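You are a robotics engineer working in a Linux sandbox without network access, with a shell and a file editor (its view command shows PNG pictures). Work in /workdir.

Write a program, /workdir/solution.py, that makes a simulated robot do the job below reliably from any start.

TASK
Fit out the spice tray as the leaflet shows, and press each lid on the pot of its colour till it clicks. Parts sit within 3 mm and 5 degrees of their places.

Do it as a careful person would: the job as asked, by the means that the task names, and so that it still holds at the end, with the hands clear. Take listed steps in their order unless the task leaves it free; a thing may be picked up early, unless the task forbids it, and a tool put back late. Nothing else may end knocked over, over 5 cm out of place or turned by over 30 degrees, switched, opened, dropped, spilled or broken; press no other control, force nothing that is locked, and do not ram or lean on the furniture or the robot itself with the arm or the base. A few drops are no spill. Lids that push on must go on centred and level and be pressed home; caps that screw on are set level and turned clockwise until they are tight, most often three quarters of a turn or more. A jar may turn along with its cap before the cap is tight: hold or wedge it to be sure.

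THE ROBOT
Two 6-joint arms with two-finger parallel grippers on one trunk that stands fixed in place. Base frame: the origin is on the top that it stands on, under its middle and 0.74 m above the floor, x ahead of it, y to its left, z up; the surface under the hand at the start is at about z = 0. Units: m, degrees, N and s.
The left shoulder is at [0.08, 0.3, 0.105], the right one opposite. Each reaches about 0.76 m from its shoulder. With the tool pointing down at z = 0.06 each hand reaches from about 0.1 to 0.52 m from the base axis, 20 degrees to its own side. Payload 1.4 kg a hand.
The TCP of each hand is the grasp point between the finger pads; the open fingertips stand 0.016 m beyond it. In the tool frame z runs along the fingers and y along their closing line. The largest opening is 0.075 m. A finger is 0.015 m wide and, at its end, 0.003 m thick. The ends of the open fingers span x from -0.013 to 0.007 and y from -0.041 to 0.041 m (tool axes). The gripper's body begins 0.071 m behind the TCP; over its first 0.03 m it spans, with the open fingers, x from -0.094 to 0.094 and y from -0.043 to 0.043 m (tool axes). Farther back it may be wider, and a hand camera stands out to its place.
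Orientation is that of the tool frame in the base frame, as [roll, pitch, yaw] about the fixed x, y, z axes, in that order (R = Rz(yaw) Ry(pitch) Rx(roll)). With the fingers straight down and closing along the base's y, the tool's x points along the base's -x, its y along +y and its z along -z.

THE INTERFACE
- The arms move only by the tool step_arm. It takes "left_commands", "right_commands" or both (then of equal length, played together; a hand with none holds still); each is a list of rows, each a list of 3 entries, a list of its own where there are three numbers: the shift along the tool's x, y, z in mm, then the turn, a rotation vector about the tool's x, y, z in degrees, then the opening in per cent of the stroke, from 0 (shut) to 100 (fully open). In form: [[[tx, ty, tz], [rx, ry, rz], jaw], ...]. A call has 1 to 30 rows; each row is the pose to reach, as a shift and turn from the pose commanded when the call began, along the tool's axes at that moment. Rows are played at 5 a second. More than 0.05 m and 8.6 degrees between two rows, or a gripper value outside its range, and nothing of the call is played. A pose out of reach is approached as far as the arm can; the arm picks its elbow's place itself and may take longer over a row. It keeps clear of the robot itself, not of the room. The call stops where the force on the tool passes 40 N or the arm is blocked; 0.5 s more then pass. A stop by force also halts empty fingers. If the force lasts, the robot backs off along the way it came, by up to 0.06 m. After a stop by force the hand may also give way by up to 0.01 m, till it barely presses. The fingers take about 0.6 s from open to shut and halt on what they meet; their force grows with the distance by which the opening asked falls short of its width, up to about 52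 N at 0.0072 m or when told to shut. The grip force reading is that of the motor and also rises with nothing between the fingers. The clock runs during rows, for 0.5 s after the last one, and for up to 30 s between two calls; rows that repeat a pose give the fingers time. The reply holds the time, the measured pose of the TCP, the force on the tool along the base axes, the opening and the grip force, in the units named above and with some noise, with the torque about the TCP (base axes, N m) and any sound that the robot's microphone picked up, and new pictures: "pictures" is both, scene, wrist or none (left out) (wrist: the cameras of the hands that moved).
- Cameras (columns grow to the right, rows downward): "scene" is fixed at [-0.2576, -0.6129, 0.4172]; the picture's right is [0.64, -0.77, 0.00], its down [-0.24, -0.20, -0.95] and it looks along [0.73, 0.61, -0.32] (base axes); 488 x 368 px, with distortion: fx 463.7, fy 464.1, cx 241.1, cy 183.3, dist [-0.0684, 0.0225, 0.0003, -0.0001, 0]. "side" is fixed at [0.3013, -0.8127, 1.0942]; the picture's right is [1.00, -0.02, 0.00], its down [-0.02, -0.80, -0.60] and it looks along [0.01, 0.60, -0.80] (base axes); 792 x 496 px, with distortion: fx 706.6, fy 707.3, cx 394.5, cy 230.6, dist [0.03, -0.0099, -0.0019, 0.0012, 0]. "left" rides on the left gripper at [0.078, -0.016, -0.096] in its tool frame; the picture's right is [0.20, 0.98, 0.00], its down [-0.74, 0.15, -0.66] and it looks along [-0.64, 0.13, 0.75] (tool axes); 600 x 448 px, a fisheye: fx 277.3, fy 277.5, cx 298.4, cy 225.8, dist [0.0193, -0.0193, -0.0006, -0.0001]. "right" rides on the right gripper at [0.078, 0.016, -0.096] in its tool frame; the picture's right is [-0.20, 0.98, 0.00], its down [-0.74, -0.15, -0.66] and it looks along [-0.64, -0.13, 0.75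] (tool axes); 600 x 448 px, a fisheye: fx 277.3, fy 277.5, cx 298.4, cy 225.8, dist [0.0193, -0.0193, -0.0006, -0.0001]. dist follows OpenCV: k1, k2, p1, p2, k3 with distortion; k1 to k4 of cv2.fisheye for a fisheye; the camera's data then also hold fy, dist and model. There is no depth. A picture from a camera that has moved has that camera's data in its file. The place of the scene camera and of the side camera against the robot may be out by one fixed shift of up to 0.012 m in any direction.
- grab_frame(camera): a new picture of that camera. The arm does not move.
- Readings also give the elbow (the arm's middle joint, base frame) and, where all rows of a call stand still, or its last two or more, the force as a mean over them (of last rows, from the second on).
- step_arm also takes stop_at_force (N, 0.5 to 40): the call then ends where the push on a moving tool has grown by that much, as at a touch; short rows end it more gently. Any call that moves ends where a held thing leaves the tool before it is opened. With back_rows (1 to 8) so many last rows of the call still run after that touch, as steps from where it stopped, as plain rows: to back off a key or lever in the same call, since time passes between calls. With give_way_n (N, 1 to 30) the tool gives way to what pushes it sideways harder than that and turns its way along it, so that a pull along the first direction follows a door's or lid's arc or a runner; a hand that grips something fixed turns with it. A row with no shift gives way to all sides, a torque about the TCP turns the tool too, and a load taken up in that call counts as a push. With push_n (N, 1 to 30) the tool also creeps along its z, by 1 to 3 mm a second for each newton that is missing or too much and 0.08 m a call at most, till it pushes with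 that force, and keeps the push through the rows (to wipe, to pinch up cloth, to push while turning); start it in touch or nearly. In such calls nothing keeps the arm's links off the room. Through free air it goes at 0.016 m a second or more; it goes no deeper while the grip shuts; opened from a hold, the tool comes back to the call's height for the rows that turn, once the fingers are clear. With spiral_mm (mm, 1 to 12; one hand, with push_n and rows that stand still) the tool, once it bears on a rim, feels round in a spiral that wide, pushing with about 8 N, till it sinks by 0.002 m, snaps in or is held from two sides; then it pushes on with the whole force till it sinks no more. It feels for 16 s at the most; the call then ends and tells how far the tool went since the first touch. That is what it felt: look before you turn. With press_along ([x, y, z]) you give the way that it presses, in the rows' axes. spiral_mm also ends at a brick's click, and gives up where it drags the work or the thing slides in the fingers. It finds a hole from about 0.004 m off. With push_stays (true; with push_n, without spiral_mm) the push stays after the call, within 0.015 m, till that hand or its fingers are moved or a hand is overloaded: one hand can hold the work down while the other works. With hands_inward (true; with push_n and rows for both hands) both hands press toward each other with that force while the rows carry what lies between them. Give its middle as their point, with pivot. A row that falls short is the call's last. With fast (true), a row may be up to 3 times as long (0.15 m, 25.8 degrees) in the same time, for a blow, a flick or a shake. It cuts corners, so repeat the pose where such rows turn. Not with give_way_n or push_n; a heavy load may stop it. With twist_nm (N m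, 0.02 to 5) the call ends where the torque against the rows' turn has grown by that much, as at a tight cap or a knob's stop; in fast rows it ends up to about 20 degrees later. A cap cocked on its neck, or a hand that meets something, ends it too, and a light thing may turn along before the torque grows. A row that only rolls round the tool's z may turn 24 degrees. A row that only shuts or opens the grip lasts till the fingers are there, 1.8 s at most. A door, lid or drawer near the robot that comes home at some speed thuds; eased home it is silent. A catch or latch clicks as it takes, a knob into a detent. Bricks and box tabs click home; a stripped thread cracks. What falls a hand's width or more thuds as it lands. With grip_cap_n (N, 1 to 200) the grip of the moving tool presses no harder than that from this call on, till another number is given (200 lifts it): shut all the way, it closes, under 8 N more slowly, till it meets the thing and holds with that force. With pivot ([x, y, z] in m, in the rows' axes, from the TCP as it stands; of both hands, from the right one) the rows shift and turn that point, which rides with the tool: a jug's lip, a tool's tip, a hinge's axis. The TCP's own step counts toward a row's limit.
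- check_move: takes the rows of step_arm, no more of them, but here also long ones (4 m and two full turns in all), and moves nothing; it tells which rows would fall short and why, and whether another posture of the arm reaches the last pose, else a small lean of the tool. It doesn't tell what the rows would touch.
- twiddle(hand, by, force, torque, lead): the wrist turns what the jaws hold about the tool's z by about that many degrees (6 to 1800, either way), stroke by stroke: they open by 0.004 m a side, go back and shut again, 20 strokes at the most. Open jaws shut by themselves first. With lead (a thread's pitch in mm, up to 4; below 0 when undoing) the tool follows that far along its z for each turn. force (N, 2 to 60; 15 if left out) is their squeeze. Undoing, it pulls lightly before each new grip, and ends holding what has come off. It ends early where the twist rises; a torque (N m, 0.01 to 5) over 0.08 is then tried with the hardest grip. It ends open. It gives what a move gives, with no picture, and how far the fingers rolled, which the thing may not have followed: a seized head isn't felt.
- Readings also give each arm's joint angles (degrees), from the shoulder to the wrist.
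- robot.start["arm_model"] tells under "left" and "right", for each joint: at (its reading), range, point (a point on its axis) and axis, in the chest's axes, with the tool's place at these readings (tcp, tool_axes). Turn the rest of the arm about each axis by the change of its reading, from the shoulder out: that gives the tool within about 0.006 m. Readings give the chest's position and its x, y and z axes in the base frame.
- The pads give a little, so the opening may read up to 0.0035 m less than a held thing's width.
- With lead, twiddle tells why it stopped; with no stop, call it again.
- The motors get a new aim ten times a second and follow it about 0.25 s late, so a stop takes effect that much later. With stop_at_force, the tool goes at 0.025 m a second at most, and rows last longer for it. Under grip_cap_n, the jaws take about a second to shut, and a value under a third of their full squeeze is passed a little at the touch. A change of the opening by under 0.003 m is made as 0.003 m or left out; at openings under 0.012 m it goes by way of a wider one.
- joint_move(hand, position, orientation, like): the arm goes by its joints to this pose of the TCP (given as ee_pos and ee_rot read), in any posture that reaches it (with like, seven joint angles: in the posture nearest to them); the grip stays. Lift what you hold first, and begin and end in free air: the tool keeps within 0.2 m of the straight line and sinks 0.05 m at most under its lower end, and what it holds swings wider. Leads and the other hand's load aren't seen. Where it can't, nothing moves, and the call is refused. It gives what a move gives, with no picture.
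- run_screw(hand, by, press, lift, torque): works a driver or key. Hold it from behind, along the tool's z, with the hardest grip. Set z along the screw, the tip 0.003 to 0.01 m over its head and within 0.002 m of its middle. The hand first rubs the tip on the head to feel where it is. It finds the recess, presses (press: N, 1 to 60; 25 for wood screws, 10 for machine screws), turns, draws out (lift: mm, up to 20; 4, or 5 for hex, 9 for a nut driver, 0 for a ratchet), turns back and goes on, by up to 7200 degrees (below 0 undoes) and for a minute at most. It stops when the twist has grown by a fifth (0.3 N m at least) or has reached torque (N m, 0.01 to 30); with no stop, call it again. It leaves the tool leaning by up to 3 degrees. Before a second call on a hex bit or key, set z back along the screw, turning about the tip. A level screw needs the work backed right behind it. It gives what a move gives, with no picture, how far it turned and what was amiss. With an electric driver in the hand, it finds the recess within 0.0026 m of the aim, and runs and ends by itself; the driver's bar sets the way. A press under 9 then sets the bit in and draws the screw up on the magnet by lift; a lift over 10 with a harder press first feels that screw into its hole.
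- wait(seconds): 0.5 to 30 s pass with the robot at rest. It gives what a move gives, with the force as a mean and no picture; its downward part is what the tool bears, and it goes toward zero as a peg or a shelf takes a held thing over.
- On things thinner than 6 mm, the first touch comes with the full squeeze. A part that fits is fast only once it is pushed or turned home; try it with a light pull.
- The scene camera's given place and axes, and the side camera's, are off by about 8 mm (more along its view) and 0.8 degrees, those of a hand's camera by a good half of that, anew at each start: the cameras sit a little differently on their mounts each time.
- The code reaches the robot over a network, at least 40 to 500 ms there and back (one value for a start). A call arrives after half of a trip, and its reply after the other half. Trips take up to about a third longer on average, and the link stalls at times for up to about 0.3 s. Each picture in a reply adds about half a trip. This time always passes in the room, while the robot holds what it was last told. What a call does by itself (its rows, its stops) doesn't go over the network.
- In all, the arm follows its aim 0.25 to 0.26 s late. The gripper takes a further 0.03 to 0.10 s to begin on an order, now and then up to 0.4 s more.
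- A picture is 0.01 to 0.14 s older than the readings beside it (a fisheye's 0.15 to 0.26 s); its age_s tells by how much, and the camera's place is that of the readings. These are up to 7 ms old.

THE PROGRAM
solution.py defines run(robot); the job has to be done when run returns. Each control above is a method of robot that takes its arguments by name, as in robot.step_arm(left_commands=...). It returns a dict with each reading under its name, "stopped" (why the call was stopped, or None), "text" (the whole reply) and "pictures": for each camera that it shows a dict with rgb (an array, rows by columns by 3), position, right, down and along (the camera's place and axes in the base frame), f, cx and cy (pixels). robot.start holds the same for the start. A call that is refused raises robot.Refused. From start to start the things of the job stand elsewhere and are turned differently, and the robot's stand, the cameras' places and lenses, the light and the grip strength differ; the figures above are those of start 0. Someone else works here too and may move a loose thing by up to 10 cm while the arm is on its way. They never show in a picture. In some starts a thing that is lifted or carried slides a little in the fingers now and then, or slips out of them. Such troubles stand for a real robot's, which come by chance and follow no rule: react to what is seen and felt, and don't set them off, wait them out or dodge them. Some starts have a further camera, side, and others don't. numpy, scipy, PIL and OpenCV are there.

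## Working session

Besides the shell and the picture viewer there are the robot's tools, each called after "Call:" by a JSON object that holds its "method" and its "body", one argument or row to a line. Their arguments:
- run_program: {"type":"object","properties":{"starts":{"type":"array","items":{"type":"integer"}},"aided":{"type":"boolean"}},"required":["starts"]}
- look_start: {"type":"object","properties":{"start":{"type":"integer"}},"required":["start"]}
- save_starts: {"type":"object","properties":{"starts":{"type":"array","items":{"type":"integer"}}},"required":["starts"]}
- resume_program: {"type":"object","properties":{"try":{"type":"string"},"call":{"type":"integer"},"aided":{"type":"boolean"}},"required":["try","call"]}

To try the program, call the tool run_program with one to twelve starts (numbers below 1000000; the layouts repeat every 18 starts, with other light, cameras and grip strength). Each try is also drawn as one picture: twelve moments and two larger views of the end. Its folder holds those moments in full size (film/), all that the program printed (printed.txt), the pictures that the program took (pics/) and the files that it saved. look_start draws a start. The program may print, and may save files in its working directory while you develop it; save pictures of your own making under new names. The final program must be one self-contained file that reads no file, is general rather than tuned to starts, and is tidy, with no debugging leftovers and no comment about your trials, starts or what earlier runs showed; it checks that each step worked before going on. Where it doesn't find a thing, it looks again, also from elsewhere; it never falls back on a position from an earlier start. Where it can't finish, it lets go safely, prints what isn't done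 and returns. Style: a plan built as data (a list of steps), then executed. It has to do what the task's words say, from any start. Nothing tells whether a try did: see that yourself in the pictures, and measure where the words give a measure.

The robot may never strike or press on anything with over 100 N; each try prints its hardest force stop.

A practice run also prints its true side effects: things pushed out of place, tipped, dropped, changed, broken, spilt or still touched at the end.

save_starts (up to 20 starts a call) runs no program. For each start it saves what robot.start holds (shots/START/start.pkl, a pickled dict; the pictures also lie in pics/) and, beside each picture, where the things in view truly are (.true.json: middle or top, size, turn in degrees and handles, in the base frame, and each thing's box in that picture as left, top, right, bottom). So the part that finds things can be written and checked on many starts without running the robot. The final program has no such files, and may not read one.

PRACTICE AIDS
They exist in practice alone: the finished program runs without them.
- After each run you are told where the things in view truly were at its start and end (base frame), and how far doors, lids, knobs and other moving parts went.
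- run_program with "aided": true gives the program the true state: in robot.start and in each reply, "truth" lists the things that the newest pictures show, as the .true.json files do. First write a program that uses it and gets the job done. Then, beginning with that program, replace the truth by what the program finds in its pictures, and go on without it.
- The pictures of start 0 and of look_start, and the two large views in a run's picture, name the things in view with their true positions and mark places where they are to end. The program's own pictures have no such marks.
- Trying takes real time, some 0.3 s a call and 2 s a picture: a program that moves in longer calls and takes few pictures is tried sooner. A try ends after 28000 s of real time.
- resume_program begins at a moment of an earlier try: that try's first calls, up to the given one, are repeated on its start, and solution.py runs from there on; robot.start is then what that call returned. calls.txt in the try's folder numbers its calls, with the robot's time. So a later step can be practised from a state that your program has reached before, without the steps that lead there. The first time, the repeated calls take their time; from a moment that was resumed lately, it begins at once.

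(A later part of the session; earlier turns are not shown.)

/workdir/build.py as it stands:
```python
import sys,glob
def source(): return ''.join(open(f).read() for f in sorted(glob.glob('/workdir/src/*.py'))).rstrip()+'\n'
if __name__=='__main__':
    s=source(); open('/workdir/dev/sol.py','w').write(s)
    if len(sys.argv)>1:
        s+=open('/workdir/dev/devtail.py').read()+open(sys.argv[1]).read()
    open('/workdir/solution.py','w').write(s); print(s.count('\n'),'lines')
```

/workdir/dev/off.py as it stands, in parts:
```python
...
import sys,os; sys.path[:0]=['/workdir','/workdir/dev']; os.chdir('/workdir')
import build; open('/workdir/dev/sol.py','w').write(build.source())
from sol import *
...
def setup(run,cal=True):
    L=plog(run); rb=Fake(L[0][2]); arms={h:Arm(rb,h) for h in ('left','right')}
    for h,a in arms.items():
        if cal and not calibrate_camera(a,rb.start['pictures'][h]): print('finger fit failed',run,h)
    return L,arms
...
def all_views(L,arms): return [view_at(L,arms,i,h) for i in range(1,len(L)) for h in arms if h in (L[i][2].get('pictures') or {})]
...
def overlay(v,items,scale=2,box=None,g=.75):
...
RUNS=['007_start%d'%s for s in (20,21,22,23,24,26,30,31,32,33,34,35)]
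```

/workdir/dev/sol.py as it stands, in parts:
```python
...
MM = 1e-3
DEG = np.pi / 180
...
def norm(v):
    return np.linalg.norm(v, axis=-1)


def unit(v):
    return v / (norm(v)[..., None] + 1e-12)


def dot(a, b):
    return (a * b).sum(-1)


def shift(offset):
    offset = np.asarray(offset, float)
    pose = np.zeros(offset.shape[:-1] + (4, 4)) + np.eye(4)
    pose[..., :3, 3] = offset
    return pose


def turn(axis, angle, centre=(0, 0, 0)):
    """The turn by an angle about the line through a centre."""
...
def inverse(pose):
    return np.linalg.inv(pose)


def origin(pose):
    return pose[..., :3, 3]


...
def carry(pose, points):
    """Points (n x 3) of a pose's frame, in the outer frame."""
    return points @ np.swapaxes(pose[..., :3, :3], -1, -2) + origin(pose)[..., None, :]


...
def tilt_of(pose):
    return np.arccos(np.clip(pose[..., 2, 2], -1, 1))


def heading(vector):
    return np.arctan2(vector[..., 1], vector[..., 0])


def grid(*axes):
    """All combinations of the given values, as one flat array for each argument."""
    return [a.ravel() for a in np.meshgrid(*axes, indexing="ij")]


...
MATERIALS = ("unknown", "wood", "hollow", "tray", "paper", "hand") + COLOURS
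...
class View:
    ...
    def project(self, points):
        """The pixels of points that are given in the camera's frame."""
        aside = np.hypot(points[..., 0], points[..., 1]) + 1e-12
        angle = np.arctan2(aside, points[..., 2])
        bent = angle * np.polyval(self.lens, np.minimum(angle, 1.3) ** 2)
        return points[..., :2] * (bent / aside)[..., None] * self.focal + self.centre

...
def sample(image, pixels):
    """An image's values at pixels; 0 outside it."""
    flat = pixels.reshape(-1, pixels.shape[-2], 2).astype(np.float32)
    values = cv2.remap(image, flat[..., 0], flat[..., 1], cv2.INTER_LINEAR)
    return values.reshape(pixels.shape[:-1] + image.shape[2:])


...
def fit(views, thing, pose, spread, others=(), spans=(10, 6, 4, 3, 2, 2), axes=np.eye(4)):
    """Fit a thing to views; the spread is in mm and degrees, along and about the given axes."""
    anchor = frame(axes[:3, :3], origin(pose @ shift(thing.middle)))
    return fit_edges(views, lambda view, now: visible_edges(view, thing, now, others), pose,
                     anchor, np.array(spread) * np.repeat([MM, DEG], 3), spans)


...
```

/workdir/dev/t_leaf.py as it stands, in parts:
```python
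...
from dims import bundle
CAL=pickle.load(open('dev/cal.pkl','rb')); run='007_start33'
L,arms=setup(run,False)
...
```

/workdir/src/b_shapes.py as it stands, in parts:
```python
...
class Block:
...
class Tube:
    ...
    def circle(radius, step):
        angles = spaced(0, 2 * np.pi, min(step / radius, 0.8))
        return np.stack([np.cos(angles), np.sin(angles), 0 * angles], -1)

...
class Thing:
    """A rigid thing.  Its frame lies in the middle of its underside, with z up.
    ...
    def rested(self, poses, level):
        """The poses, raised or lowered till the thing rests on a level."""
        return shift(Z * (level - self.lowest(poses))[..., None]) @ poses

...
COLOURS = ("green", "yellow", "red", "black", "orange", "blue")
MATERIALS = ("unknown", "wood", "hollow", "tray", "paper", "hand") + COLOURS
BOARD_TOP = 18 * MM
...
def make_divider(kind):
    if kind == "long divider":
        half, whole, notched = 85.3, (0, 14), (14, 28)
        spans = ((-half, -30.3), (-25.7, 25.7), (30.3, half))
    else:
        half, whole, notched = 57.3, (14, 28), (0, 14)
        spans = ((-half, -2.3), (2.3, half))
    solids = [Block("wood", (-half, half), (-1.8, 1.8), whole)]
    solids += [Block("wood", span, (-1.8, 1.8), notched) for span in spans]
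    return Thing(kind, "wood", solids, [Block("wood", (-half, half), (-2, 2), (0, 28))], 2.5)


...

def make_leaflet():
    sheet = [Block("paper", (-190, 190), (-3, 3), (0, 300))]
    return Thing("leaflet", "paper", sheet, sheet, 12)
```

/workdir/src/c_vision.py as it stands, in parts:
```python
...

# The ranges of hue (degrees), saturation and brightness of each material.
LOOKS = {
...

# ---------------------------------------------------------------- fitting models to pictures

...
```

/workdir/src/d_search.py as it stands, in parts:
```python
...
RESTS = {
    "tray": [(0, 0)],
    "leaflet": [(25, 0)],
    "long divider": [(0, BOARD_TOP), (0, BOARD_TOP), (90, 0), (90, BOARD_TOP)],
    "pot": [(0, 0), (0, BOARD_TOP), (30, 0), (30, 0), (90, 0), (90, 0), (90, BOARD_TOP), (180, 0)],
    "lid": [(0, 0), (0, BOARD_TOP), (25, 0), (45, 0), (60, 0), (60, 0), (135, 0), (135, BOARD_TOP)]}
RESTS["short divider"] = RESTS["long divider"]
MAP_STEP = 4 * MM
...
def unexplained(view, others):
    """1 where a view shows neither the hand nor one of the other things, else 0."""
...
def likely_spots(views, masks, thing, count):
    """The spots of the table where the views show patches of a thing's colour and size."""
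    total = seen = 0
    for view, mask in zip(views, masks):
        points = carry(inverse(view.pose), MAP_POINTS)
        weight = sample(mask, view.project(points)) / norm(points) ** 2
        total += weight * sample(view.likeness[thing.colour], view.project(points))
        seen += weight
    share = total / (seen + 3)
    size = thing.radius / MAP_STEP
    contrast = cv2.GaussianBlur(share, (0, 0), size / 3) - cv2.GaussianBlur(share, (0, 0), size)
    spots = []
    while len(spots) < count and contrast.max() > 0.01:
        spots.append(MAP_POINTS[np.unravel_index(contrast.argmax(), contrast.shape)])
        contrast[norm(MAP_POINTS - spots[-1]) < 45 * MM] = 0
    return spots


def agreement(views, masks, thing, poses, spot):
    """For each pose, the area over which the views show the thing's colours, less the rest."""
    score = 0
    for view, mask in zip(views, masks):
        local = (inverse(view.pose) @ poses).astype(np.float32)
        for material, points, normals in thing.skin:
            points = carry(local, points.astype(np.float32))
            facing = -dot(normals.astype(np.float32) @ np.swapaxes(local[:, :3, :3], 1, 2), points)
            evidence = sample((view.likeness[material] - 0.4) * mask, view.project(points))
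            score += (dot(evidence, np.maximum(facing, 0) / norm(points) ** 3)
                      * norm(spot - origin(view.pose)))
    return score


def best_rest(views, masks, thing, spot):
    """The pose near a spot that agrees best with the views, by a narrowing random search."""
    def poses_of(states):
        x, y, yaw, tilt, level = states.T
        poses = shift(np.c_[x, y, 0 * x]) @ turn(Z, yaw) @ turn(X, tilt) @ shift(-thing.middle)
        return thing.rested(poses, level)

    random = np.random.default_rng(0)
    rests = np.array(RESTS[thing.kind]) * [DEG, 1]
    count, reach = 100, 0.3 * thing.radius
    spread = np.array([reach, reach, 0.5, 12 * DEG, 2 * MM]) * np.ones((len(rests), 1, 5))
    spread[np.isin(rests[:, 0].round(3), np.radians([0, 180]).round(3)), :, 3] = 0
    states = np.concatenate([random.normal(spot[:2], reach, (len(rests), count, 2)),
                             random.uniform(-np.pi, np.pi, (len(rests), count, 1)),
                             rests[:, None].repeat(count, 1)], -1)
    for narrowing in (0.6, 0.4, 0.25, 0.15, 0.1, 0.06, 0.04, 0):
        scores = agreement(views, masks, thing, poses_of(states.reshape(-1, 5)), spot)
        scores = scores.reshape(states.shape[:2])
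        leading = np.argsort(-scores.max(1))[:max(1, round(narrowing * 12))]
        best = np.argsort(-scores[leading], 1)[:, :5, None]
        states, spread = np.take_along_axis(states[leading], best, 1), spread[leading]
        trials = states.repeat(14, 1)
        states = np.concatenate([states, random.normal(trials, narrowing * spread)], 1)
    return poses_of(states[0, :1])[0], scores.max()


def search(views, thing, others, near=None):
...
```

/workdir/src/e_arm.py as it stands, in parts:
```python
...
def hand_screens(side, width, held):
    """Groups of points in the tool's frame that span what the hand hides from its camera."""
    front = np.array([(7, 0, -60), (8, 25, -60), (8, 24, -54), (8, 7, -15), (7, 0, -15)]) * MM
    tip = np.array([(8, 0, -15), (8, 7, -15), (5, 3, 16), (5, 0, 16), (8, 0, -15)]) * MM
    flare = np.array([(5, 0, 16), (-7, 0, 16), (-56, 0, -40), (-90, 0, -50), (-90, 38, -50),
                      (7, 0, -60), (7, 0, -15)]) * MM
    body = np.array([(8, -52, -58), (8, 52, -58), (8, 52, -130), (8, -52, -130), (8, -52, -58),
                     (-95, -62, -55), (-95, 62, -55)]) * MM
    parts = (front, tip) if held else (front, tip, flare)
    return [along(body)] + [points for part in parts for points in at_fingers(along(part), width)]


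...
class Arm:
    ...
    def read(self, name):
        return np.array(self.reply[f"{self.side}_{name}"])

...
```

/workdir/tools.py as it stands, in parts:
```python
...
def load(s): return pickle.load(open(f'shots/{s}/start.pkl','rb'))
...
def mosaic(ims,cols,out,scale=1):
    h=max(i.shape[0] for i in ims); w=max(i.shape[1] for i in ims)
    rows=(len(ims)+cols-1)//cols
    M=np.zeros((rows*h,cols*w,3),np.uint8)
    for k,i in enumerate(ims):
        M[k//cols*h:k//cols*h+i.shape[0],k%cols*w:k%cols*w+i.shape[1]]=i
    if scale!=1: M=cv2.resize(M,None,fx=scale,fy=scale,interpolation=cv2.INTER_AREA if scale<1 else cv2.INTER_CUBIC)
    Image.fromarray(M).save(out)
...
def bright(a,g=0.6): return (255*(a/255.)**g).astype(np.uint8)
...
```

View /workdir/pics/m.png

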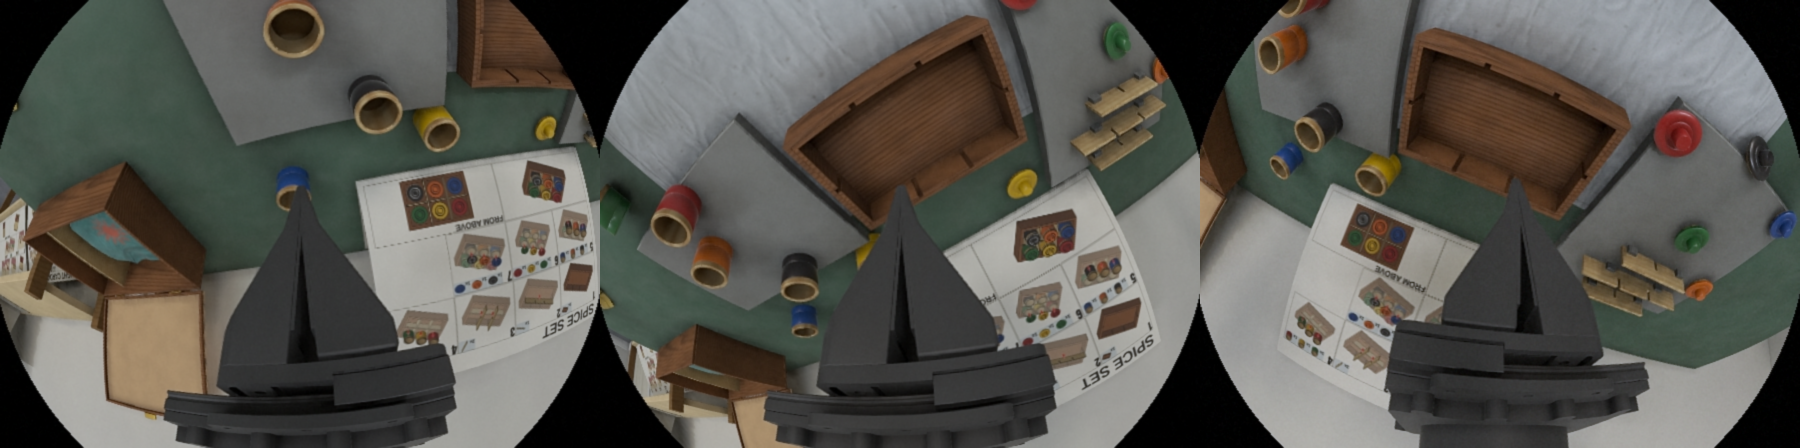

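```bash
cd /workdir; python - <<'EOF'
s=open('src/b_shapes.py').read()
s=s.replace('''Block("paper", (-190, 190), (-3, 3), (0, 300))]
    return Thing("leaflet", "paper", sheet, sheet, 12)
''','''Block("paper", (-210, 210), (-3, 3), (0, 300))]
    return Thing("leaflet", "paper", sheet, sheet, 12)


def make_post(position):
    """The foot of an arm or of the trunk."""
    column = [Tube("hand", (0, 55), (0, 110))]
    post = Thing("post", "hand", column, column, 10)
    post.pose = shift(position)
    return post
''')
open('src/b_shapes.py','w').write(s)
s=open('src/e_arm.py').read()
s=s.replace('''    body = np.array([(8, -52, -58), (8, 52, -58), (8, 52, -130), (8, -52, -130), (8, -52, -58),
                     (-95, -62, -55), (-95, 62, -55)]) * MM''','''    body = np.array([(8, -56, -58), (8, 56, -58), (8, 56, -130), (8, -56, -130), (8, -56, -58),
                     (-95, -62, -55), (-95, 62, -55)]) * MM''')
open('src/e_arm.py','w').write(s)
s=open('src/d_search.py').read()
s=s.replace('[(25, 0)]','[(30, 0)]')
i=s.index('def agreement')
s=s[:i]+'''def agreement(views, masks, thing, poses, spot):
    """For each pose, how far the views show the thing's colours there rather than others."""
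    score = whole = 0
    for view, mask in zip(views, masks):
        local = (inverse(view.pose) @ poses).astype(np.float32)
        distance = norm(spot - origin(view.pose))
        for material, points, normals in thing.skin:
            points = carry(local, points.astype(np.float32))
            facing = -dot(normals.astype(np.float32) @ np.swapaxes(local[:, :3, :3], 1, 2), points)
            evidence = sample((view.likeness[material] - 0.4) * mask, view.project(points))
            score += dot(evidence, np.maximum(facing, 0) / norm(points) ** 3) * distance
            whole += 0.15 * norm(normals).sum() / distance
    return score / whole


def best_rests(views, masks, thing, spot):
    """The poses near a spot that agree best with the views, by a narrowing random search."""
    def poses_of(states):
        x, y, yaw, tilt, level = states.T
        poses = shift(np.c_[x, y, 0 * x]) @ turn(Z, yaw) @ turn(X, tilt) @ shift(-thing.middle)
        return thing.rested(poses, level)

    random = np.random.default_rng(0)
    rests = np.array(RESTS[thing.kind]) * [DEG, 1]
    count, reach = 100, 0.3 * thing.radius
    spread = np.array([reach, reach, 0.5, 12 * DEG, 2 * MM]) * np.ones((len(rests), 1, 5))
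    spread[(abs(np.sin(2 * rests[:, 0])) < 0.01) | (thing.kind == "leaflet"), :, 3] = 0
    states = np.concatenate([random.normal(spot[:2], reach, (len(rests), count, 2)),
                             random.uniform(-np.pi, np.pi, (len(rests), count, 1)),
                             rests[:, None].repeat(count, 1)], -1)
    for narrowing in (0.6, 0.4, 0.25, 0.15, 0.1, 0.06, 0.04, 0):
        scores = agreement(views, masks, thing, poses_of(states.reshape(-1, 5)), spot)
        scores = scores.reshape(states.shape[:2])
        leading = np.argsort(-scores.max(1))[:max(3, round(narrowing * 12))]
        leading = leading[scores.max(1)[leading] >= scores.max() - narrowing / 2 - 0.08]
        best = np.argsort(-scores[leading], 1)[:, :5, None]
        states, spread = np.take_along_axis(states[leading], best, 1), spread[leading]
        states = np.concatenate([states, random.normal(states.repeat(14, 1), narrowing * spread)], 1)
    return zip(poses_of(states[:, 0]), scores[leading].max(1))


def search(views, thing, others, near=None):
    """Find a thing in views, anywhere or near a given spot.

    Returns the likeliest pose and its merit: 0 where nothing fits, up to about 1.
    """
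    masks = [unexplained(view, others) for view in views]
    results = [(None, 0.0)]
    for spot in likely_spots(views, masks, thing, 5) if near is None else [near]:
        ring = spot + thing.radius / 2 * Tube.circle(1, 1)
        worth = np.array([sample(mask, view.project(carry(inverse(view.pose), ring))).mean()
                          / norm(spot - origin(view.pose)) for view, mask in zip(views, masks)])
        chosen = [i for i in np.argsort(-worth)[:3] if worth[i] > max(0.5, 0.4 * worth.max())]
        close = [views[i] for i in chosen]
        for pose, score in best_rests(close, [masks[i] for i in chosen], thing, spot) if close else ():
            if score > 0.1:
                tilting = 6 if abs(np.sin(tilt_of(pose))) > 0.1 else 1
                pose, _ = fit(close, thing, pose, (3, 3, 2, tilting, tilting, 3), others, (4, 3, 3))
                support = [fit([view], thing, pose, (2, 2, 2, 1, 1, 1), others, (3, 2))[1]
                           for view in close]
                results.append((pose, np.sqrt(score) * np.average(support, weights=worth[chosen])))
        if max(merit for _, merit in results) > SURE and near is None:
            break
    search.all = sorted(results, key=lambda result: -result[1])
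    return max(results, key=lambda result: result[1])


SURE = 0.65


'''
s=s.replace('''    share = total / (seen + 3)
''','''    share = total / (seen + 3)
''').replace('''        total += weight * sample(view.likeness[thing.colour], view.project(points))
''','''        total += weight * sum(sample(view.likeness[material], view.project(points))
                              * (1 if material == thing.colour else 0.5 * (thing.kind == "pot"))
                              for material in {solid.material for solid in thing.hull})
''')
open('src/d_search.py','w').write(s)
EOF
cat > dev/t_find.py <<'EOF'
from off import *
import time
CAL=pickle.load(open('dev/cal.pkl','rb'))
runs=[r for r in RUNS if len(sys.argv)<2 or r[-2:] in sys.argv[1].split(',') or sys.argv[1]=='all']
for run in runs:
    t0=time.time(); L,arms=setup(run,False)
    for h,a in arms.items(): a.mount,a.offsets=CAL[run][0][h]
    V=all_views(L,arms); T=[t for t in map(make,L[0][2]['truth']) if t]; tray=[t for t in T if t.kind=='tray'][0]
    S=V[:4]+V[7:11]
    leaf=make_leaflet(); leaf.pose,m=search(S,leaf,[],np.array([.58,0,.14])); rack=[t.t['centre'] for t in T if t.kind=='long divider'][0]
    print(run,'leaflet %.2f'%m,((origin(leaf.pose)-rack)/MM).round(),round(heading(leaf.pose[:3,0])/DEG),round(tilt_of(leaf.pose)/DEG),end=' ')
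    known=[leaf]+[make_post(p) for p in ([0,0,0],arms['left'].chain.base,arms['right'].chain.base)]; out=[]; ms=[]
    order=sorted(T,key=lambda t:(t.colour=='black',['tray','pot','lid','long divider','short divider'].index(t.kind)))
    for t in order:
        t.pose,m=search(V if t.kind!='tray' else S,t,known); ms.append(m)
        if t.pose is None: out.append(t.name+' NONE'); continue
        known.append(t); e=min([(t.centre-o.t['centre'])/MM for o in T if o.name==t.name],key=norm)
        bad=norm(e)>30 or abs(tilt_of(t.pose)/DEG-t.t['tilt'])>8
        far=[x[1] for x in search.all[:-1] if norm(origin(x[0])-origin(t.pose))>.03]
        if bad or '-v' in sys.argv or (far and far[0]>.6*m and t.kind!='short divider') or m<.45: out.append(' '.join(map(str,('   ','BAD' if bad else '',t.name,e.round(),'tilt %.0f/%d'%(tilt_of(t.pose)/DEG,t.t['tilt']),'%.2f'%m,np.round(far[:1],2)))))
    print('    %.0fs'%(time.time()-t0),'merit',np.percentile(ms,[0,50,100]),*out,sep='\n' if 0 else ' ')
    if '-p' in sys.argv: mosaic([overlay(v,[(t,t.pose) for t in known],1) for v in V[:3]+V[7:10]],3,'pics/m.png')
EOF
(python dev/t_find.py 20,21,22,23,24,26 > /tmp/a.txt &  python dev/t_find.py 30,31,32,33,34,35 > /tmp/b.txt; wait); cat /tmp/a.txt /tmp/b.txt
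```

```text
007_start30 leaflet 0.62 [ 103. -268.  -39.] 88 25     16s merit [0.18 0.56 0.85]     BAD yellow pot [-268.  -39.    4.] tilt 4/0 0.33 [0.31]     BAD orange pot [223. -62.  12.] tilt 30/0 0.18 [0.15]      yellow lid [-3.  2.  0.] tilt 58/60 0.50 [0.41]      blue lid [-4.  3. -0.] tilt 54/56 0.51 [0.5]      orange lid [-4.  3. -1.] tilt 46/49 0.44 []      black pot [-7. -2. -1.] tilt 1/0 0.36 [0.16]
007_start31 leaflet 0.06 [ 219. -167.  -33.] 30 27     15s merit [0.19 0.62 0.79]     BAD green pot [109.  -8.  12.] tilt 0/90 0.63 [0.55]     BAD orange pot [118. -51.  -6.] tilt 28/0 0.19 []     BAD green lid [-283. -331.    2.] tilt 38/58 0.19 [0.16]      orange lid [-3. -1. -1.] tilt 54/58 0.38 []     BAD black pot [-13.  -7.  -6.] tilt 12/0 0.27 [0.22]
007_start32 leaflet 0.22 [ 137. -214.  -26.] 81 34     13s merit [0.36 0.65 0.79]      blue pot [ 6. -7.  0.] tilt 1/0 0.46 [0.32]      orange lid [8. 2. 1.] tilt 52/52 0.36 []
007_start33 leaflet 0.50 [  94. -260.  -43.] 91 20     13s merit [0.21 0.68 0.84]     BAD yellow pot [-146. -137.   16.] tilt 1/0 0.51 [0.48]      blue pot [-4. -6. -1.] tilt 1/0 0.63 [0.39]     BAD orange pot [160. 131.  -2.] tilt 91/0 0.21 [0.1]     BAD black lid [ 2.  8. -7.] tilt 16/43 0.31 [0.16]
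007_start34 leaflet 0.14 [ 154. -139.  -27.] 75 33     12s merit [0.52 0.69 0.76]
007_start35 leaflet 0.36 [  96. -232.  -39.] 88 23     18s merit [0.2  0.54 0.71]      red pot [  7. -13.  -6.] tilt 1/0 0.63 [0.55]     BAD yellow pot [-276.  -22.    5.] tilt 31/90 0.55 [0.51]      orange pot [ 10. -10.  -5.] tilt 95/90 0.32 [0.26]      yellow lid [13. -1.  2.] tilt 51/54 0.53 [0.42]      green lid [11. -5.  0.] tilt 0/0 0.44 []     BAD blue lid [-113.  130.    1.] tilt 60/59 0.38 [0.34]     BAD black pot [-199.  401.   16.] tilt 85/30 0.20 [0.15]Traceback (most recent call last):
  File "/workdir/dev/t_find.py", line 6, in <module>
    t0=time.time(); L,arms=setup(run,False)
                           ~~~~~^^^^^^^^^^^
  File "/workdir/dev/off.py", line 11, in setup
    L=plog(run); rb=Fake(L[0][2]); arms={h:Arm(rb,h) for h in ('left','right')}
                                           ^^^
NameError: name 'Arm' is not defined
```

```bash
cd /workdir; python - <<'EOF'
s=open('src/d_search.py').read()
s=s.replace('''    "leaflet": [(30, 0)],\n''','')
s=s.replace('''        total += weight * sum(sample(view.likeness[material], view.project(points))
                              * (1 if material == thing.colour else 0.5 * (thing.kind == "pot"))
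                              for material in {solid.material for solid in thing.hull})
''','''        total += weight * sample(view.likeness[thing.colour], view.project(points))
''')
s=s.replace('''    """For each pose, how far the views show the thing's colours there rather than others."""
    score = whole = 0
''','''    """For each pose, how far the views show the thing's materials there rather than others,
    and what share of its paint they bear out."""
    score = whole = paint = painted = 0
''').replace('''            evidence = sample((view.likeness[material] - 0.4) * mask, view.project(points))
            score += dot(evidence, np.maximum(facing, 0) / norm(points) ** 3) * distance
            whole += 0.15 * norm(normals).sum() / distance
    return score / whole
''','''            pixels = view.project(points)
            area = np.maximum(facing, 0) / norm(points) ** 3 * distance * sample(mask, pixels)
            alike = dot(area, sample(view.likeness[material], pixels))
            score += alike - 0.4 * area.sum(1)
            whole += 0.15 * norm(normals).sum() / distance
            if material == thing.colour:
                paint, painted = paint + alike, painted + area.sum(1)
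    return score / whole, paint / (painted + 0.1 * whole)
''').replace('''spread[(abs(np.sin(2 * rests[:, 0])) < 0.01) | (thing.kind == "leaflet"), :, 3] = 0''','''spread[abs(np.sin(2 * rests[:, 0])) < 0.01, :, 3] = 0''')
s=s.replace('''        scores = agreement(views, masks, thing, poses_of(states.reshape(-1, 5)), spot)
''','''        scores, _ = agreement(views, masks, thing, poses_of(states.reshape(-1, 5)), spot)
''').replace('''    return zip(poses_of(states[:, 0]), scores[leading].max(1))
''','''    poses = poses_of(states[:, 0])
    scores, paint = agreement(views, masks, thing, poses, spot)
    return zip(poses, scores * paint)
''').replace("SURE = 0.65\n",'''SURE = 0.6


def find_leaflet(views):
    """The leaflet on its stand, found by its lower border against the table."""
    leaflet = make_leaflet()
    foot, side = np.linspace(-200, 200, 21), np.linspace(10, 90, 5)
    x, y, yaw = grid(np.arange(0.42, 0.68, 0.005), np.arange(-0.25, 0.25, 0.01), [-4, 0, 4])
    poses = shift(np.c_[x, y, 0 * x]) @ turn(Z, (90 + yaw) * DEG) @ turn(X, 30 * DEG)
    score = 0
    for inward in (1, -1):
        border = np.r_[np.c_[foot, 0 * foot, 0 * foot + 7 * inward],
                       np.c_[0 * side + 210 - 9 * inward, 0 * side, side],
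                       np.c_[0 * side - 210 + 9 * inward, 0 * side, side]] * MM
        for view in views:
            pixels = view.project(carry(inverse(view.pose) @ poses, border))
            score += inward * sample((view.likeness["paper"] - 0.5) * view.masks[False], pixels).sum(1)
    leaflet.pose = poses[score.argmax()]
    return leaflet
''')
open('src/d_search.py','w').write(s)
s=open('dev/off.py').read()
s=s.replace("import build; open('/workdir/dev/sol.py','w').write(build.source())","import build; _t='/tmp/sol%d.py'%os.getpid(); open(_t,'w').write(build.source()); os.replace(_t,'/tmp/sol.py'); sys.path.insert(0,'/tmp')")
open('dev/off.py','w').write(s)
s=open('dev/t_find.py').read()
s=s.replace("leaf=make_leaflet(); leaf.pose,m=search(S,leaf,[],np.array([.58,0,.14]));","leaf=find_leaflet(S); m=time.time()-t0;")
open('dev/t_find.py','w').write(s)
EOF
cat > dev/both.sh <<'EOF'
(python $1 20,21,22,23,24,26 > /tmp/a.txt 2>&1 &  python $1 30,31,32,33,34,35 > /tmp/b.txt 2>&1; wait); cat /tmp/a.txt /tmp/b.txt
EOF
export OMP_NUM_THREADS=1; sh dev/both.sh dev/t_find.py
```

```text
007_start20 leaflet 0.55 [  79. -195.  -32.] 94 30     10s merit [0.36 0.61 0.79]      orange lid [-16.   6.   1.] tilt 53/55 0.36 []
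007_start21 leaflet 0.59 [ 104. -215.  -32.] 90 30     14s merit [0.19 0.56 0.8 ]      red pot [12. -1. -1.] tilt 1/0 0.39 [0.12]      yellow pot [13.  2. -2.] tilt 32/29 0.41 [0.3]      blue pot [ 9. -1. -3.] tilt 1/0 0.49 [0.32]      orange pot [11. -0. -1.] tilt 28/28 0.38 [0.09]      long divider [10.  4. -2.] tilt 1/0 0.47 [0.4]      short divider [10.  4. -1.] tilt 0/0 0.37 [0.19]     BAD black pot [-138.  604.    9.] tilt 67/0 0.19 [0.14]
007_start22 leaflet 0.40 [  96. -220.  -32.] 90 30     12s merit [0.25 0.6  0.69]      yellow pot [-8. -7.  1.] tilt 39/31 0.44 [0.28]      green pot [ 4. -5.  0.] tilt 0/0 0.43 [0.09]      orange pot [ 9. -7. -4.] tilt 1/0 0.39 []      orange lid [ 3. -1.  2.] tilt 53/56 0.25 []
007_start23 leaflet 0.41 [ 104. -285.  -32.] 90 30     16s merit [0.33 0.54 0.69]     BAD yellow pot [-277. -424.    3.] tilt 85/0 0.36 [0.32]      red lid [-11.  21.   0.] tilt 38/41 0.40 []     BAD blue lid [-27.  14.   2.] tilt 0/0 0.67 []     BAD long divider [-21.  21.   5.] tilt 3/0 0.44 []      short divider [-20.  19.   6.] tilt 0/0 0.39 [0.3]      short divider [-15.  23.  -1.] tilt 0/0 0.33 []
007_start24 leaflet 0.42 [  89. -275.  -32.] 86 30     12s merit [0.25 0.6  0.84]      green lid [  1. -15.   2.] tilt 43/43 0.25 []      orange lid [ 9. -1.  2.] tilt 59/61 0.30 []      short divider [  2. -10.   2.] tilt 0/0 0.36 []
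007_start26 leaflet 0.42 [  94. -235.  -32.] 90 30     12s merit [0.23 0.63 0.75]      short divider [-6. -4. -1.] tilt 1/0 0.38 []     BAD black lid [-3.  3. -1.] tilt 32/57 0.23 [0.18]
007_start30 leaflet 0.55 [  99. -265.  -32.] 90 30     14s merit [0.26 0.51 0.78]     BAD yellow pot [-340. -403.   21.] tilt 89/0 0.27 [0.2]      orange pot [-4. -1.  2.] tilt 1/0 0.26 []      blue lid [-4.  3. -0.] tilt 54/56 0.48 [0.47]      orange lid [-4.  3. -1.] tilt 46/49 0.38 []      short divider [-4.  2.  1.] tilt 1/0 0.43 []      black pot [-6.  1.  3.] tilt 1/0 0.41 [0.13]
007_start31 leaflet 0.63 [  89. -265.  -32.] 86 30     12s merit [0.22 0.58 0.75]      green lid [-4. -3. -3.] tilt 54/58 0.22 []      orange lid [-3. -1. -1.] tilt 54/58 0.31 []      short divider [-1. -4. -2.] tilt 1/0 0.38 []
007_start32 leaflet 0.40 [  99. -215.  -32.] 90 30     13s merit [0.27 0.61 0.72]     BAD blue pot [-274.  748.   20.] tilt 92/0 0.37 [0.27]      orange pot [10. -1.  1.] tilt 1/0 0.44 []      orange lid [8. 2. 1.] tilt 52/52 0.27 []
007_start33 leaflet 0.43 [  89. -265.  -32.] 90 30     12s merit [0.27 0.62 0.77]      yellow pot [-3. -3.  0.] tilt 1/0 0.29 [0.25]      blue pot [-4. -6. -1.] tilt 1/0 0.58 [0.39]      orange pot [-2. -4. -4.] tilt 1/0 0.30 []     BAD black lid [ 2.  3. -3.] tilt 31/43 0.27 [0.11]
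007_start34 leaflet 0.43 [ 109. -145.  -32.] 86 30     12s merit [0.44 0.62 0.71]      green pot [-4. -7.  2.] tilt 1/0 0.44 [0.14]
007_start35 leaflet 0.43 [  94. -235.  -32.] 86 30     18s merit [0.25 0.48 0.67]      orange pot [  8. -10.  -5.] tilt 96/90 0.25 [0.19]      yellow lid [13. -1.  1.] tilt 50/54 0.46 [0.29]      green lid [11. -5.  0.] tilt 0/0 0.40 []     BAD blue lid [-155.  161.    2.] tilt 70/59 0.44 [0.34]      short divider [13. -9. -2.] tilt 1/0 0.42 []
```

```bash
cd /workdir; python - <<'EOF'
s=open('src/c_vision.py').read()
i=s.index('# The ranges of hue'); j=s.index('# ---------------------------------------------------------------- fitting')
s=s[:i]+'''# How each material looks.  Glow grows with saturation and brightness; matt is the
# brightness without highlights.
LOOKS = {
    "wood": dict(hue=(29, 48), saturation=(0.28, 0.58), brightness=(0.27, 9)),
    "hollow": dict(hue=(28.5, 42), saturation=(0.44, 9), brightness=(-1, 0.38)),
    "tray": dict(hue=(16, 28.5), saturation=(0.42, 9), glow=(-1, 0.96)),
    "paper": dict(saturation=(-1, 0.17), brightness=(0.5, 9)),
    "green": dict(hue=(105, 150), saturation=(0.31, 9)),
    "yellow": dict(hue=(39, 58), saturation=(0.52, 9), glow=(0.85, 9)),
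    "red": dict(hue=(-15, 12), saturation=(0.3, 9)),
    "black": dict(saturation=(-1, 0.2), matt=(-1, 0.235)),
    "orange": dict(hue=(12, 30), saturation=(0.4, 9), glow=(0.92, 9)),
    "blue": dict(hue=(200, 240), saturation=(0.3, 9))}
SOFTNESS = dict(hue=5, saturation=0.1, brightness=0.12, glow=0.12, matt=0.12)


def classify(image):
    """For each material, how much each pixel looks like it, from 0 to 1."""
    hue, saturation, value = cv2.split(cv2.cvtColor(image / 255, cv2.COLOR_RGB2HSV))
    traits = dict(hue=(hue + 60) % 360 - 60, saturation=saturation, brightness=value,
                  glow=saturation + 0.6 * value,
                  matt=cv2.morphologyEx(value, cv2.MORPH_OPEN, np.ones((5, 5))))
    return {material: np.prod([
        np.clip(0.5 + np.minimum(traits[name] - low, high - traits[name]) / SOFTNESS[name], 0, 1)
        for name, (low, high) in look.items()], 0) for material, look in LOOKS.items()}


'''+s[j:]
open('src/c_vision.py','w').write(s)
s=open('src/d_search.py').read()
i=s.index('def agreement'); j=s.index('def best_rests')
s=s[:i]+'''def coverage(views, masks, thing, poses, spot):
    """For each material and pose: how much of it is in view, and how much of that looks right."""
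    seen, right = np.zeros((2, len(MATERIALS), len(poses)))
    for view, mask in zip(views, masks):
        local = (inverse(view.pose) @ poses).astype(np.float32)
        for material, points, normals in thing.skin:
            points = carry(local, points.astype(np.float32))
            facing = -dot(normals.astype(np.float32) @ np.swapaxes(local[:, :3, :3], 1, 2), points)
            pixels = view.project(points)
            area = (np.maximum(facing, 0) / norm(points) ** 3 * sample(mask, pixels)
                    * norm(spot - origin(view.pose)))
            seen[MATERIALS.index(material)] += area.sum(1)
            right[MATERIALS.index(material)] += dot(area, sample(view.likeness[material], pixels))
    return seen, right


'''+s[j:]
s=s.replace('''        scores, _ = agreement(views, masks, thing, poses_of(states.reshape(-1, 5)), spot)
        scores = scores.reshape(states.shape[:2])
''','''        seen, right = coverage(views, masks, thing, poses_of(states.reshape(-1, 5)), spot)
        scores = (right - 0.4 * seen).sum(0).reshape(states.shape[:2])
        scores /= 0.6 * seen.sum(0).max() + 1e-9
''')
i=s.index('    poses = poses_of(states[:, 0])'); j=s.index('def find_leaflet')
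s=s[:i]+'''    return poses_of(states[:, 0])[scores[leading].max(1) > 0.05]


def merit_of(views, masks, thing, pose, others):
    """How well a pose bears up, from 0 to about 1: by its edges, colours and surroundings."""
    centre = origin(pose @ shift(thing.middle))
    seen, right = (sums[:, 0] for sums in coverage(views, masks, thing, pose[None], centre))
    paint, least = MATERIALS.index(thing.colour), 0.1 * thing.radius ** 2
    colours = right.sum() / (seen.sum() + 5 * least) * right[paint] / (seen[paint] + 5 * least)
    supports, weights, spills = [], [], []
    for view, mask in zip(views, masks):
        middle = origin(inverse(view.pose) @ shift(centre))
        ring = unit(np.cross(middle, Tube.circle(1, 0.2))) * thing.radius
        weights.append(sample(mask, view.project(middle + 0.6 * ring)).mean() / norm(middle) + 1e-9)
        spills.append(sample(view.likeness[thing.colour] * mask, view.project(middle + 1.3 * ring)).mean())
        supports.append(fit([view], thing, pose, (2, 2, 2, 1, 1, 1), others, (3, 2))[1])
    return np.sqrt(colours) * np.average(np.array(supports) * (1 - np.array(spills)) ** 2, 0, weights)


def search(views, thing, others, near=None):
    """Find a thing in views, anywhere or near a given spot: its likeliest pose and its merit."""
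    masks = [unexplained(view, others) for view in views]
    results = [(None, 0.0)]
    for spot in likely_spots(views, masks, thing, 6) if near is None else [near]:
        ring = spot + thing.radius / 2 * Tube.circle(1, 1)
        worth = np.array([sample(mask, view.project(carry(inverse(view.pose), ring))).mean()
                          / norm(spot - origin(view.pose)) for view, mask in zip(views, masks)])
        chosen = [i for i in np.argsort(-worth) if worth[i] > max(1, 0.4 * worth.max())
                  and views[i].arm is views[worth.argmax()].arm][:3]
        close, clear = [views[i] for i in chosen], [masks[i] for i in chosen]
        for pose in best_rests(close, clear, thing, spot) if chosen else ():
            tilting = 6 if abs(np.sin(tilt_of(pose))) > 0.1 else 1
            pose, _ = fit(close, thing, pose, (3, 3, 2, tilting, tilting, 3), others, (4, 3, 3))
            results.append((pose, merit_of(close, clear, thing, pose, others)))
        if max(merit for _, merit in results) > SURE:
            break
    search.all = sorted(results, key=lambda result: -result[1])
    return max(results, key=lambda result: result[1])


SURE = 0.55


'''+s[j:]
open('src/d_search.py','w').write(s)
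s=open('dev/t_find.py').read()
s=s.replace("m<.45","m<.35").replace("norm(e)>30","norm(e)>36").replace("search.all[:-1] if ","search.all if x[0] is not None and ")
s=s.replace("    if '-p' in","    if run[-2:] in ('20','34'): mosaic([overlay(v,[(leaf,leaf.pose)],1) for v in (V[2],V[3],V[9],V[10])],4,'/tmp/l%s.png'%run[-2:],.7)\n    if '-p' in")
open('dev/t_find.py','w').write(s)
EOF
export OMP_NUM_THREADS=1; sh dev/both.sh dev/t_find.py; python -c "
from tools import *
mosaic([np.array(Image.open('/tmp/l%d.png'%i)) for i in (20,34)],1,'pics/m.png')"
```

```text
007_start20 leaflet 0.57 [  79. -195.  -32.] 94 30     14s merit [0.42 0.64 0.83]
007_start21 leaflet 0.60 [ 104. -215.  -32.] 90 30     17s merit [0.25 0.5  0.76]      blue pot [ 9. -1. -4.] tilt 1/0 0.52 [0.35]      orange pot [12.  1.  0.] tilt 30/28 0.40 [0.34]     BAD black pot [-138.  604.    9.] tilt 67/0 0.25 [0.17]
007_start22 leaflet 0.41 [  96. -220.  -32.] 90 30     14s merit [0.37 0.58 0.74]      black pot [ 3. -4. -0.] tilt 86/90 0.50 [0.33]
007_start23 leaflet 0.43 [ 104. -285.  -32.] 90 30     18s merit [0.32 0.53 0.71]      yellow pot [ 3. 18.  3.] tilt 4/0 0.42 [0.31]      orange pot [ 3. 20.  3.] tilt 1/0 0.54 [0.46]      short divider [-20.  23.   2.] tilt 1/0 0.32 [0.02]      black lid [-20.  10.   0.] tilt 0/0 0.32 [0.13]
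007_start24 leaflet 0.41 [  89. -275.  -32.] 86 30     14s merit [0.33 0.56 0.85]      short divider [  3. -11.  -0.] tilt 0/0 0.33 [0.22]
007_start26 leaflet 0.40 [  94. -235.  -32.] 90 30     13s merit [0.24 0.62 0.75]      red pot [-14.  -7.  -2.] tilt 1/0 0.74 [0.53]     BAD black lid [-3.  3. -1.] tilt 32/57 0.24 [0.22]
007_start30 leaflet 0.57 [  99. -265.  -32.] 90 30     15s merit [0.26 0.52 0.8 ]      yellow pot [-2.  0. -2.] tilt 1/0 0.26 [0.24]      orange pot [-9.  0.  4.] tilt 0/0 0.32 [0.11]      black pot [-6.  1.  3.] tilt 1/0 0.31 [0.16]
007_start31 leaflet 0.59 [  89. -265.  -32.] 86 30     15s merit [0.22 0.54 0.74]     BAD green lid [-8. -2.  3.] tilt 46/58 0.22 [0.01]
007_start32 leaflet 0.41 [  99. -215.  -32.] 90 30     14s merit [0.38 0.6  0.76]     BAD short divider [ 26.  -4. -12.] tilt 72/0 0.39 [0.34]      black pot [ 7. -5.  1.] tilt 88/90 0.42 [0.38]
007_start33 leaflet 0.43 [  89. -265.  -32.] 90 30     16s merit [0.28 0.56 0.77]     BAD black lid [ 3.  7. -9.] tilt 0/43 0.28 [0.17]
007_start34 leaflet 0.40 [ 104. -145.  -32.] 86 30     14s merit [0.31 0.6  0.7 ]      black pot [-1. -8. -1.] tilt 0/0 0.31 [0.19]
007_start35 leaflet 0.39 [  94. -235.  -32.] 86 30     17s merit [0.32 0.52 0.65]      orange pot [  8. -11.  -1.] tilt 89/90 0.48 [0.31]      blue lid [15. -6.  3.] tilt 54/59 0.41 [0.28]     BAD short divider [ 22.  -9. -11.] tilt 86/0 0.32 []      black pot [ 4. -7. -1.] tilt 32/30 0.50 [0.45]      black lid [13. -2. -1.] tilt 1/0 0.46 [0.31]
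```

View /workdir/pics/m.png

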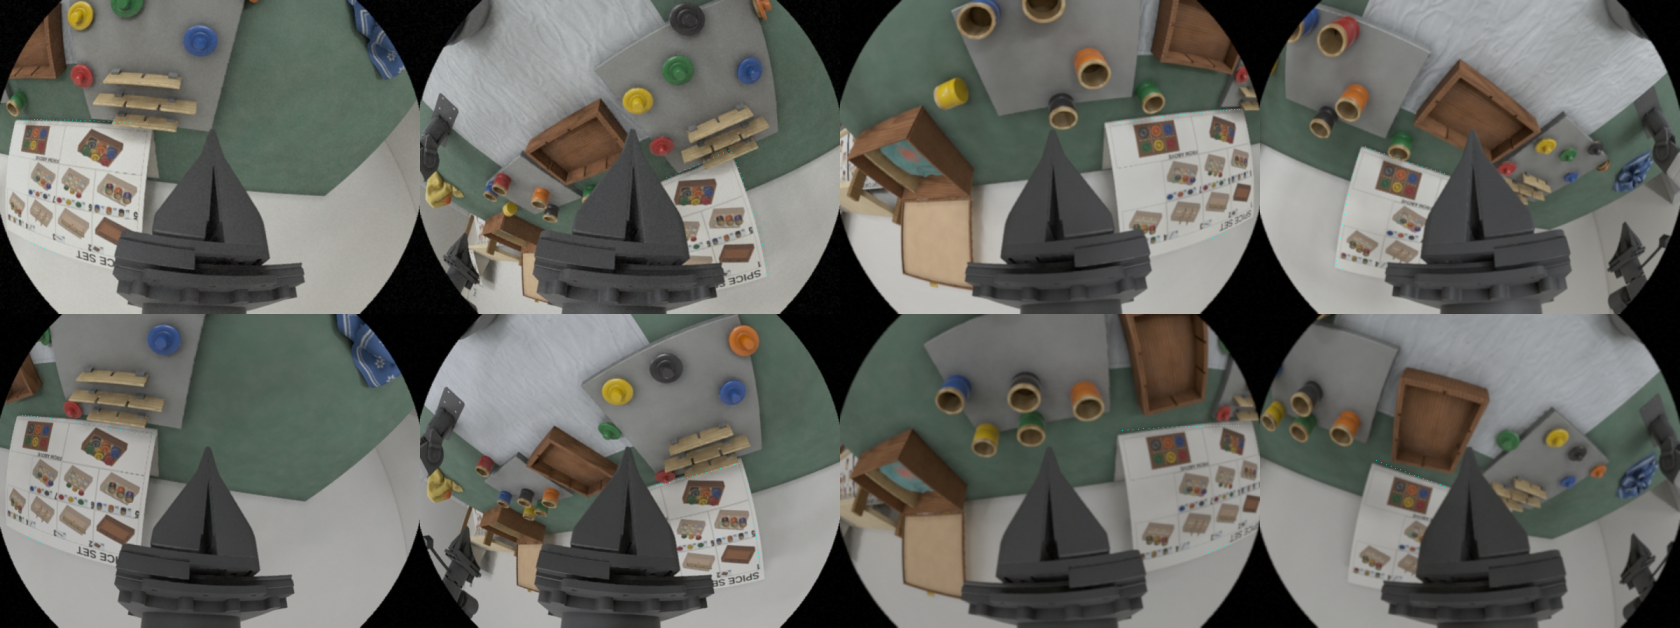

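```bash
cd /workdir; cat > dev/t_map.py <<'EOF'
from off import *
CAL=pickle.load(open('dev/cal.pkl','rb')); ims=[]
for run in RUNS[::2]:
    L,arms=setup(run,False)
    for h,a in arms.items(): a.mount,a.offsets=CAL[run][0][h]
    V=all_views(L,arms); x,y=np.meshgrid(np.arange(.62,.0,-.002),np.arange(.6,-.6,-.002),indexing='ij'); P=np.stack([x,y,0*x+.018],-1)
    tot=0;W=0
    for v in V:
        p=carry(inverse(v.pose),P); u=v.project(p); w=(sample(v.masks[False],u)>.99)*(p[...,2]>0)/norm(p)**10; tot=tot+w[...,None]*sample(v.image,u); W=W+w
    im=bright((tot/(W[...,None]+1e-9)).clip(0,255),.8); im[10::50,::3]=255,0,0; im[::3,::50]=255,0,0; ims.append(im)
mosaic(ims,3,'pics/m.png')
EOF
python dev/t_map.py
```

```text
(no output)
```

View /workdir/pics/m.png

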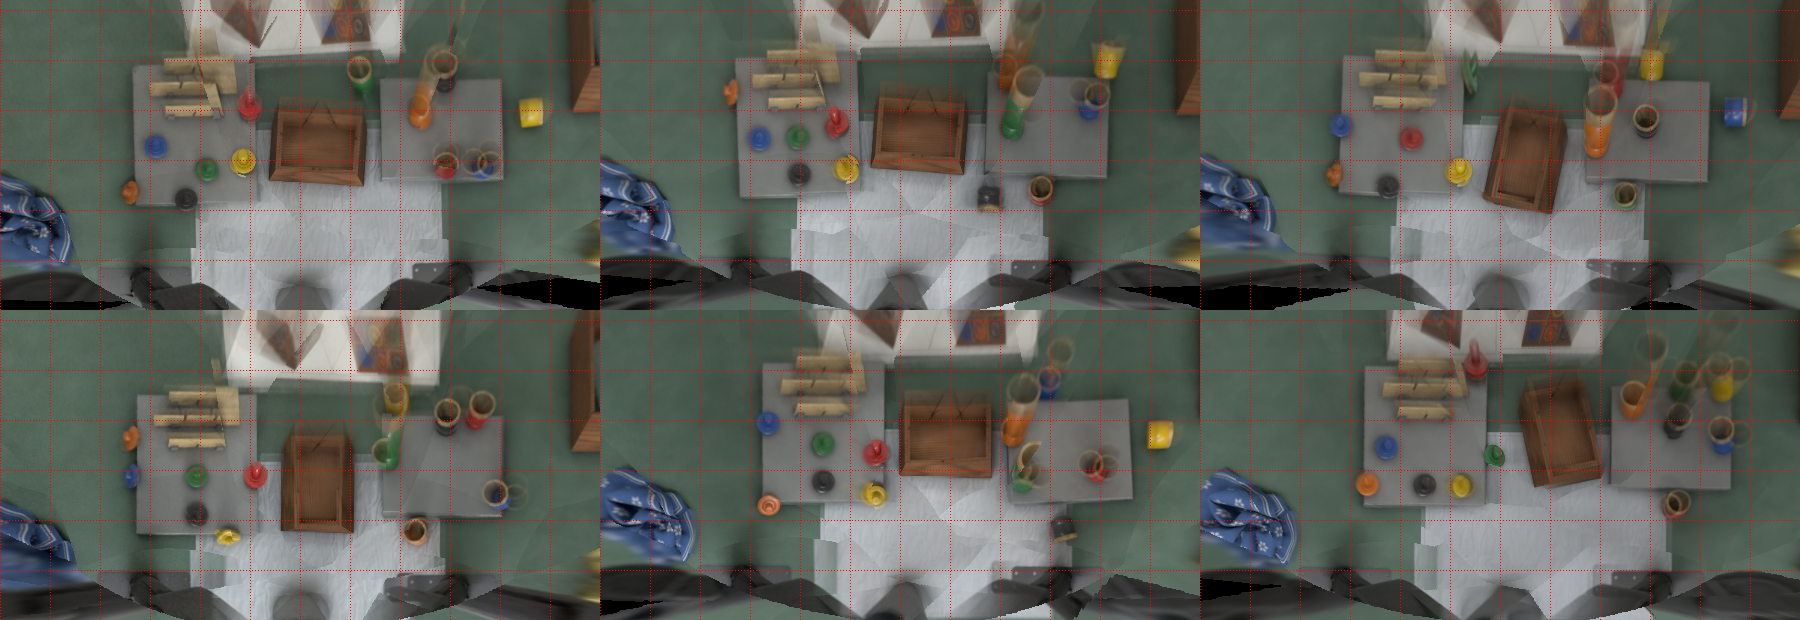

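```bash
cd /workdir; python - <<'EOF'
s=open('src/b_shapes.py').read()
s=s.replace('"paper", "hand")','"paper", "board", "hand")').replace('''def make_leaflet():''','''def make_board(depth):
    slab = [Block("board", (-depth / 2, depth / 2), (-121, 121), (0, 18))]
    return Thing("board", "board", slab, slab, 8)


def make_leaflet():''')
open('src/b_shapes.py','w').write(s)
s=open('src/c_vision.py').read()
s=s.replace('''    "green": dict(''','''    "board": dict(saturation=(-1, 0.12), brightness=(0.17, 0.5)),
    "green": dict(''')
open('src/c_vision.py','w').write(s)
s=open('src/d_search.py').read()
s=s.replace('''    "tray": [(0, 0)],
''','''    "tray": [(0, 0)],
    "board": [(0, 0)],
''').replace("tilting = 6 if abs(np.sin(tilt_of(pose))) > 0.1 else 1","tilting = 6 if abs(np.sin(2 * tilt_of(pose))) > 0.1 else 1")
open('src/d_search.py','w').write(s)
EOF
cat > dev/t_board.py <<'EOF'
from off import *
CAL=pickle.load(open('dev/cal.pkl','rb')); ims=[]
for run in RUNS:
    L,arms=setup(run,False)
    for h,a in arms.items(): a.mount,a.offsets=CAL[run][0][h]
    V=all_views(L,arms); T=[t for t in map(make,L[0][2]['truth']) if t]; rack=[t.t['centre'] for t in T if t.kind=='long divider'][0]
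    o=[]
    for d,S in ((280,V[:7]),(200,V[7:])):
        b=make_board(d); g=np.mean([t.centre for t in T if t.kind==('lid' if d>250 else 'pot')],0)
        p,m=search(S,b,[],g*[1,1,.3]); p,s=fit(S[:4],b,p,(10,10,1,.3,.3,3),(),(12,8,5,4)); o+=[((origin(p)-rack)[:2]/MM).round(),round((heading(p[:3,0])/DEG+90)%180-90),'%.2f %.2f'%(m,s)]
    print(run,*o)
    if run[-2:] in ('32','30','22','35'):
        for z in (0,):
            x,y=np.meshgrid(np.arange(.8,.2,-.002),np.arange(-.4,-.9,-.002),indexing='ij'); 
            for k in (7,9): ims.append(bright(sample(V[k].image,V[k].project(carry(inverse(V[k].pose),np.stack([x,y,0*x+z],-1)))).clip(0,255),.8)); ims[-1][::50,::3]=255,0,0; ims[-1][::3,::50]=255,0,0
mosaic(ims,8,'pics/m.png',.9)
EOF
python dev/t_board.py
```

```text
007_start20 [-124.  -13.] -88 0.13 0.19 [ -85. -487.] 1 0.31 0.36
007_start21 [-91. -14.] 89 0.21 0.22 [ -74. -491.] 0 0.25 0.25
007_start22 [-89.  -4.] -89 0.23 0.09 [-117. -469.] 40 0.08 0.08
007_start23 [-182.  -38.] 37 0.07 0.08 [-117. -459.] 1 0.36 0.35
007_start24 [-94. -25.] 88 0.14 0.15 [ -89. -461.] 2 0.10 0.12
007_start26 [-104.  -19.] 89 0.19 0.20 [-137. -435.] 29 0.10 0.10
007_start30 [-102.  -18.] 90 0.27 0.27 [ -86. -487.] -1 0.41 0.25
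007_start31 [-85.  -2.] -2 0.36 0.25 [-137. -452.] 57 0.04 0.06
007_start32 [-68.  -0.] 0 0.42 0.30 [-107. -495.] 3 0.43 0.43
007_start33 [-115.    4.] -82 0.11 0.11 [-129. -478.] 1 0.44 0.34
007_start34 [-92. -24.] 88 0.35 0.22 [-159. -463.] 47 0.06 0.08
007_start35 [-66.  -9.] -1 0.30 0.28 [ -52. -503.] 4 0.43 0.29
```

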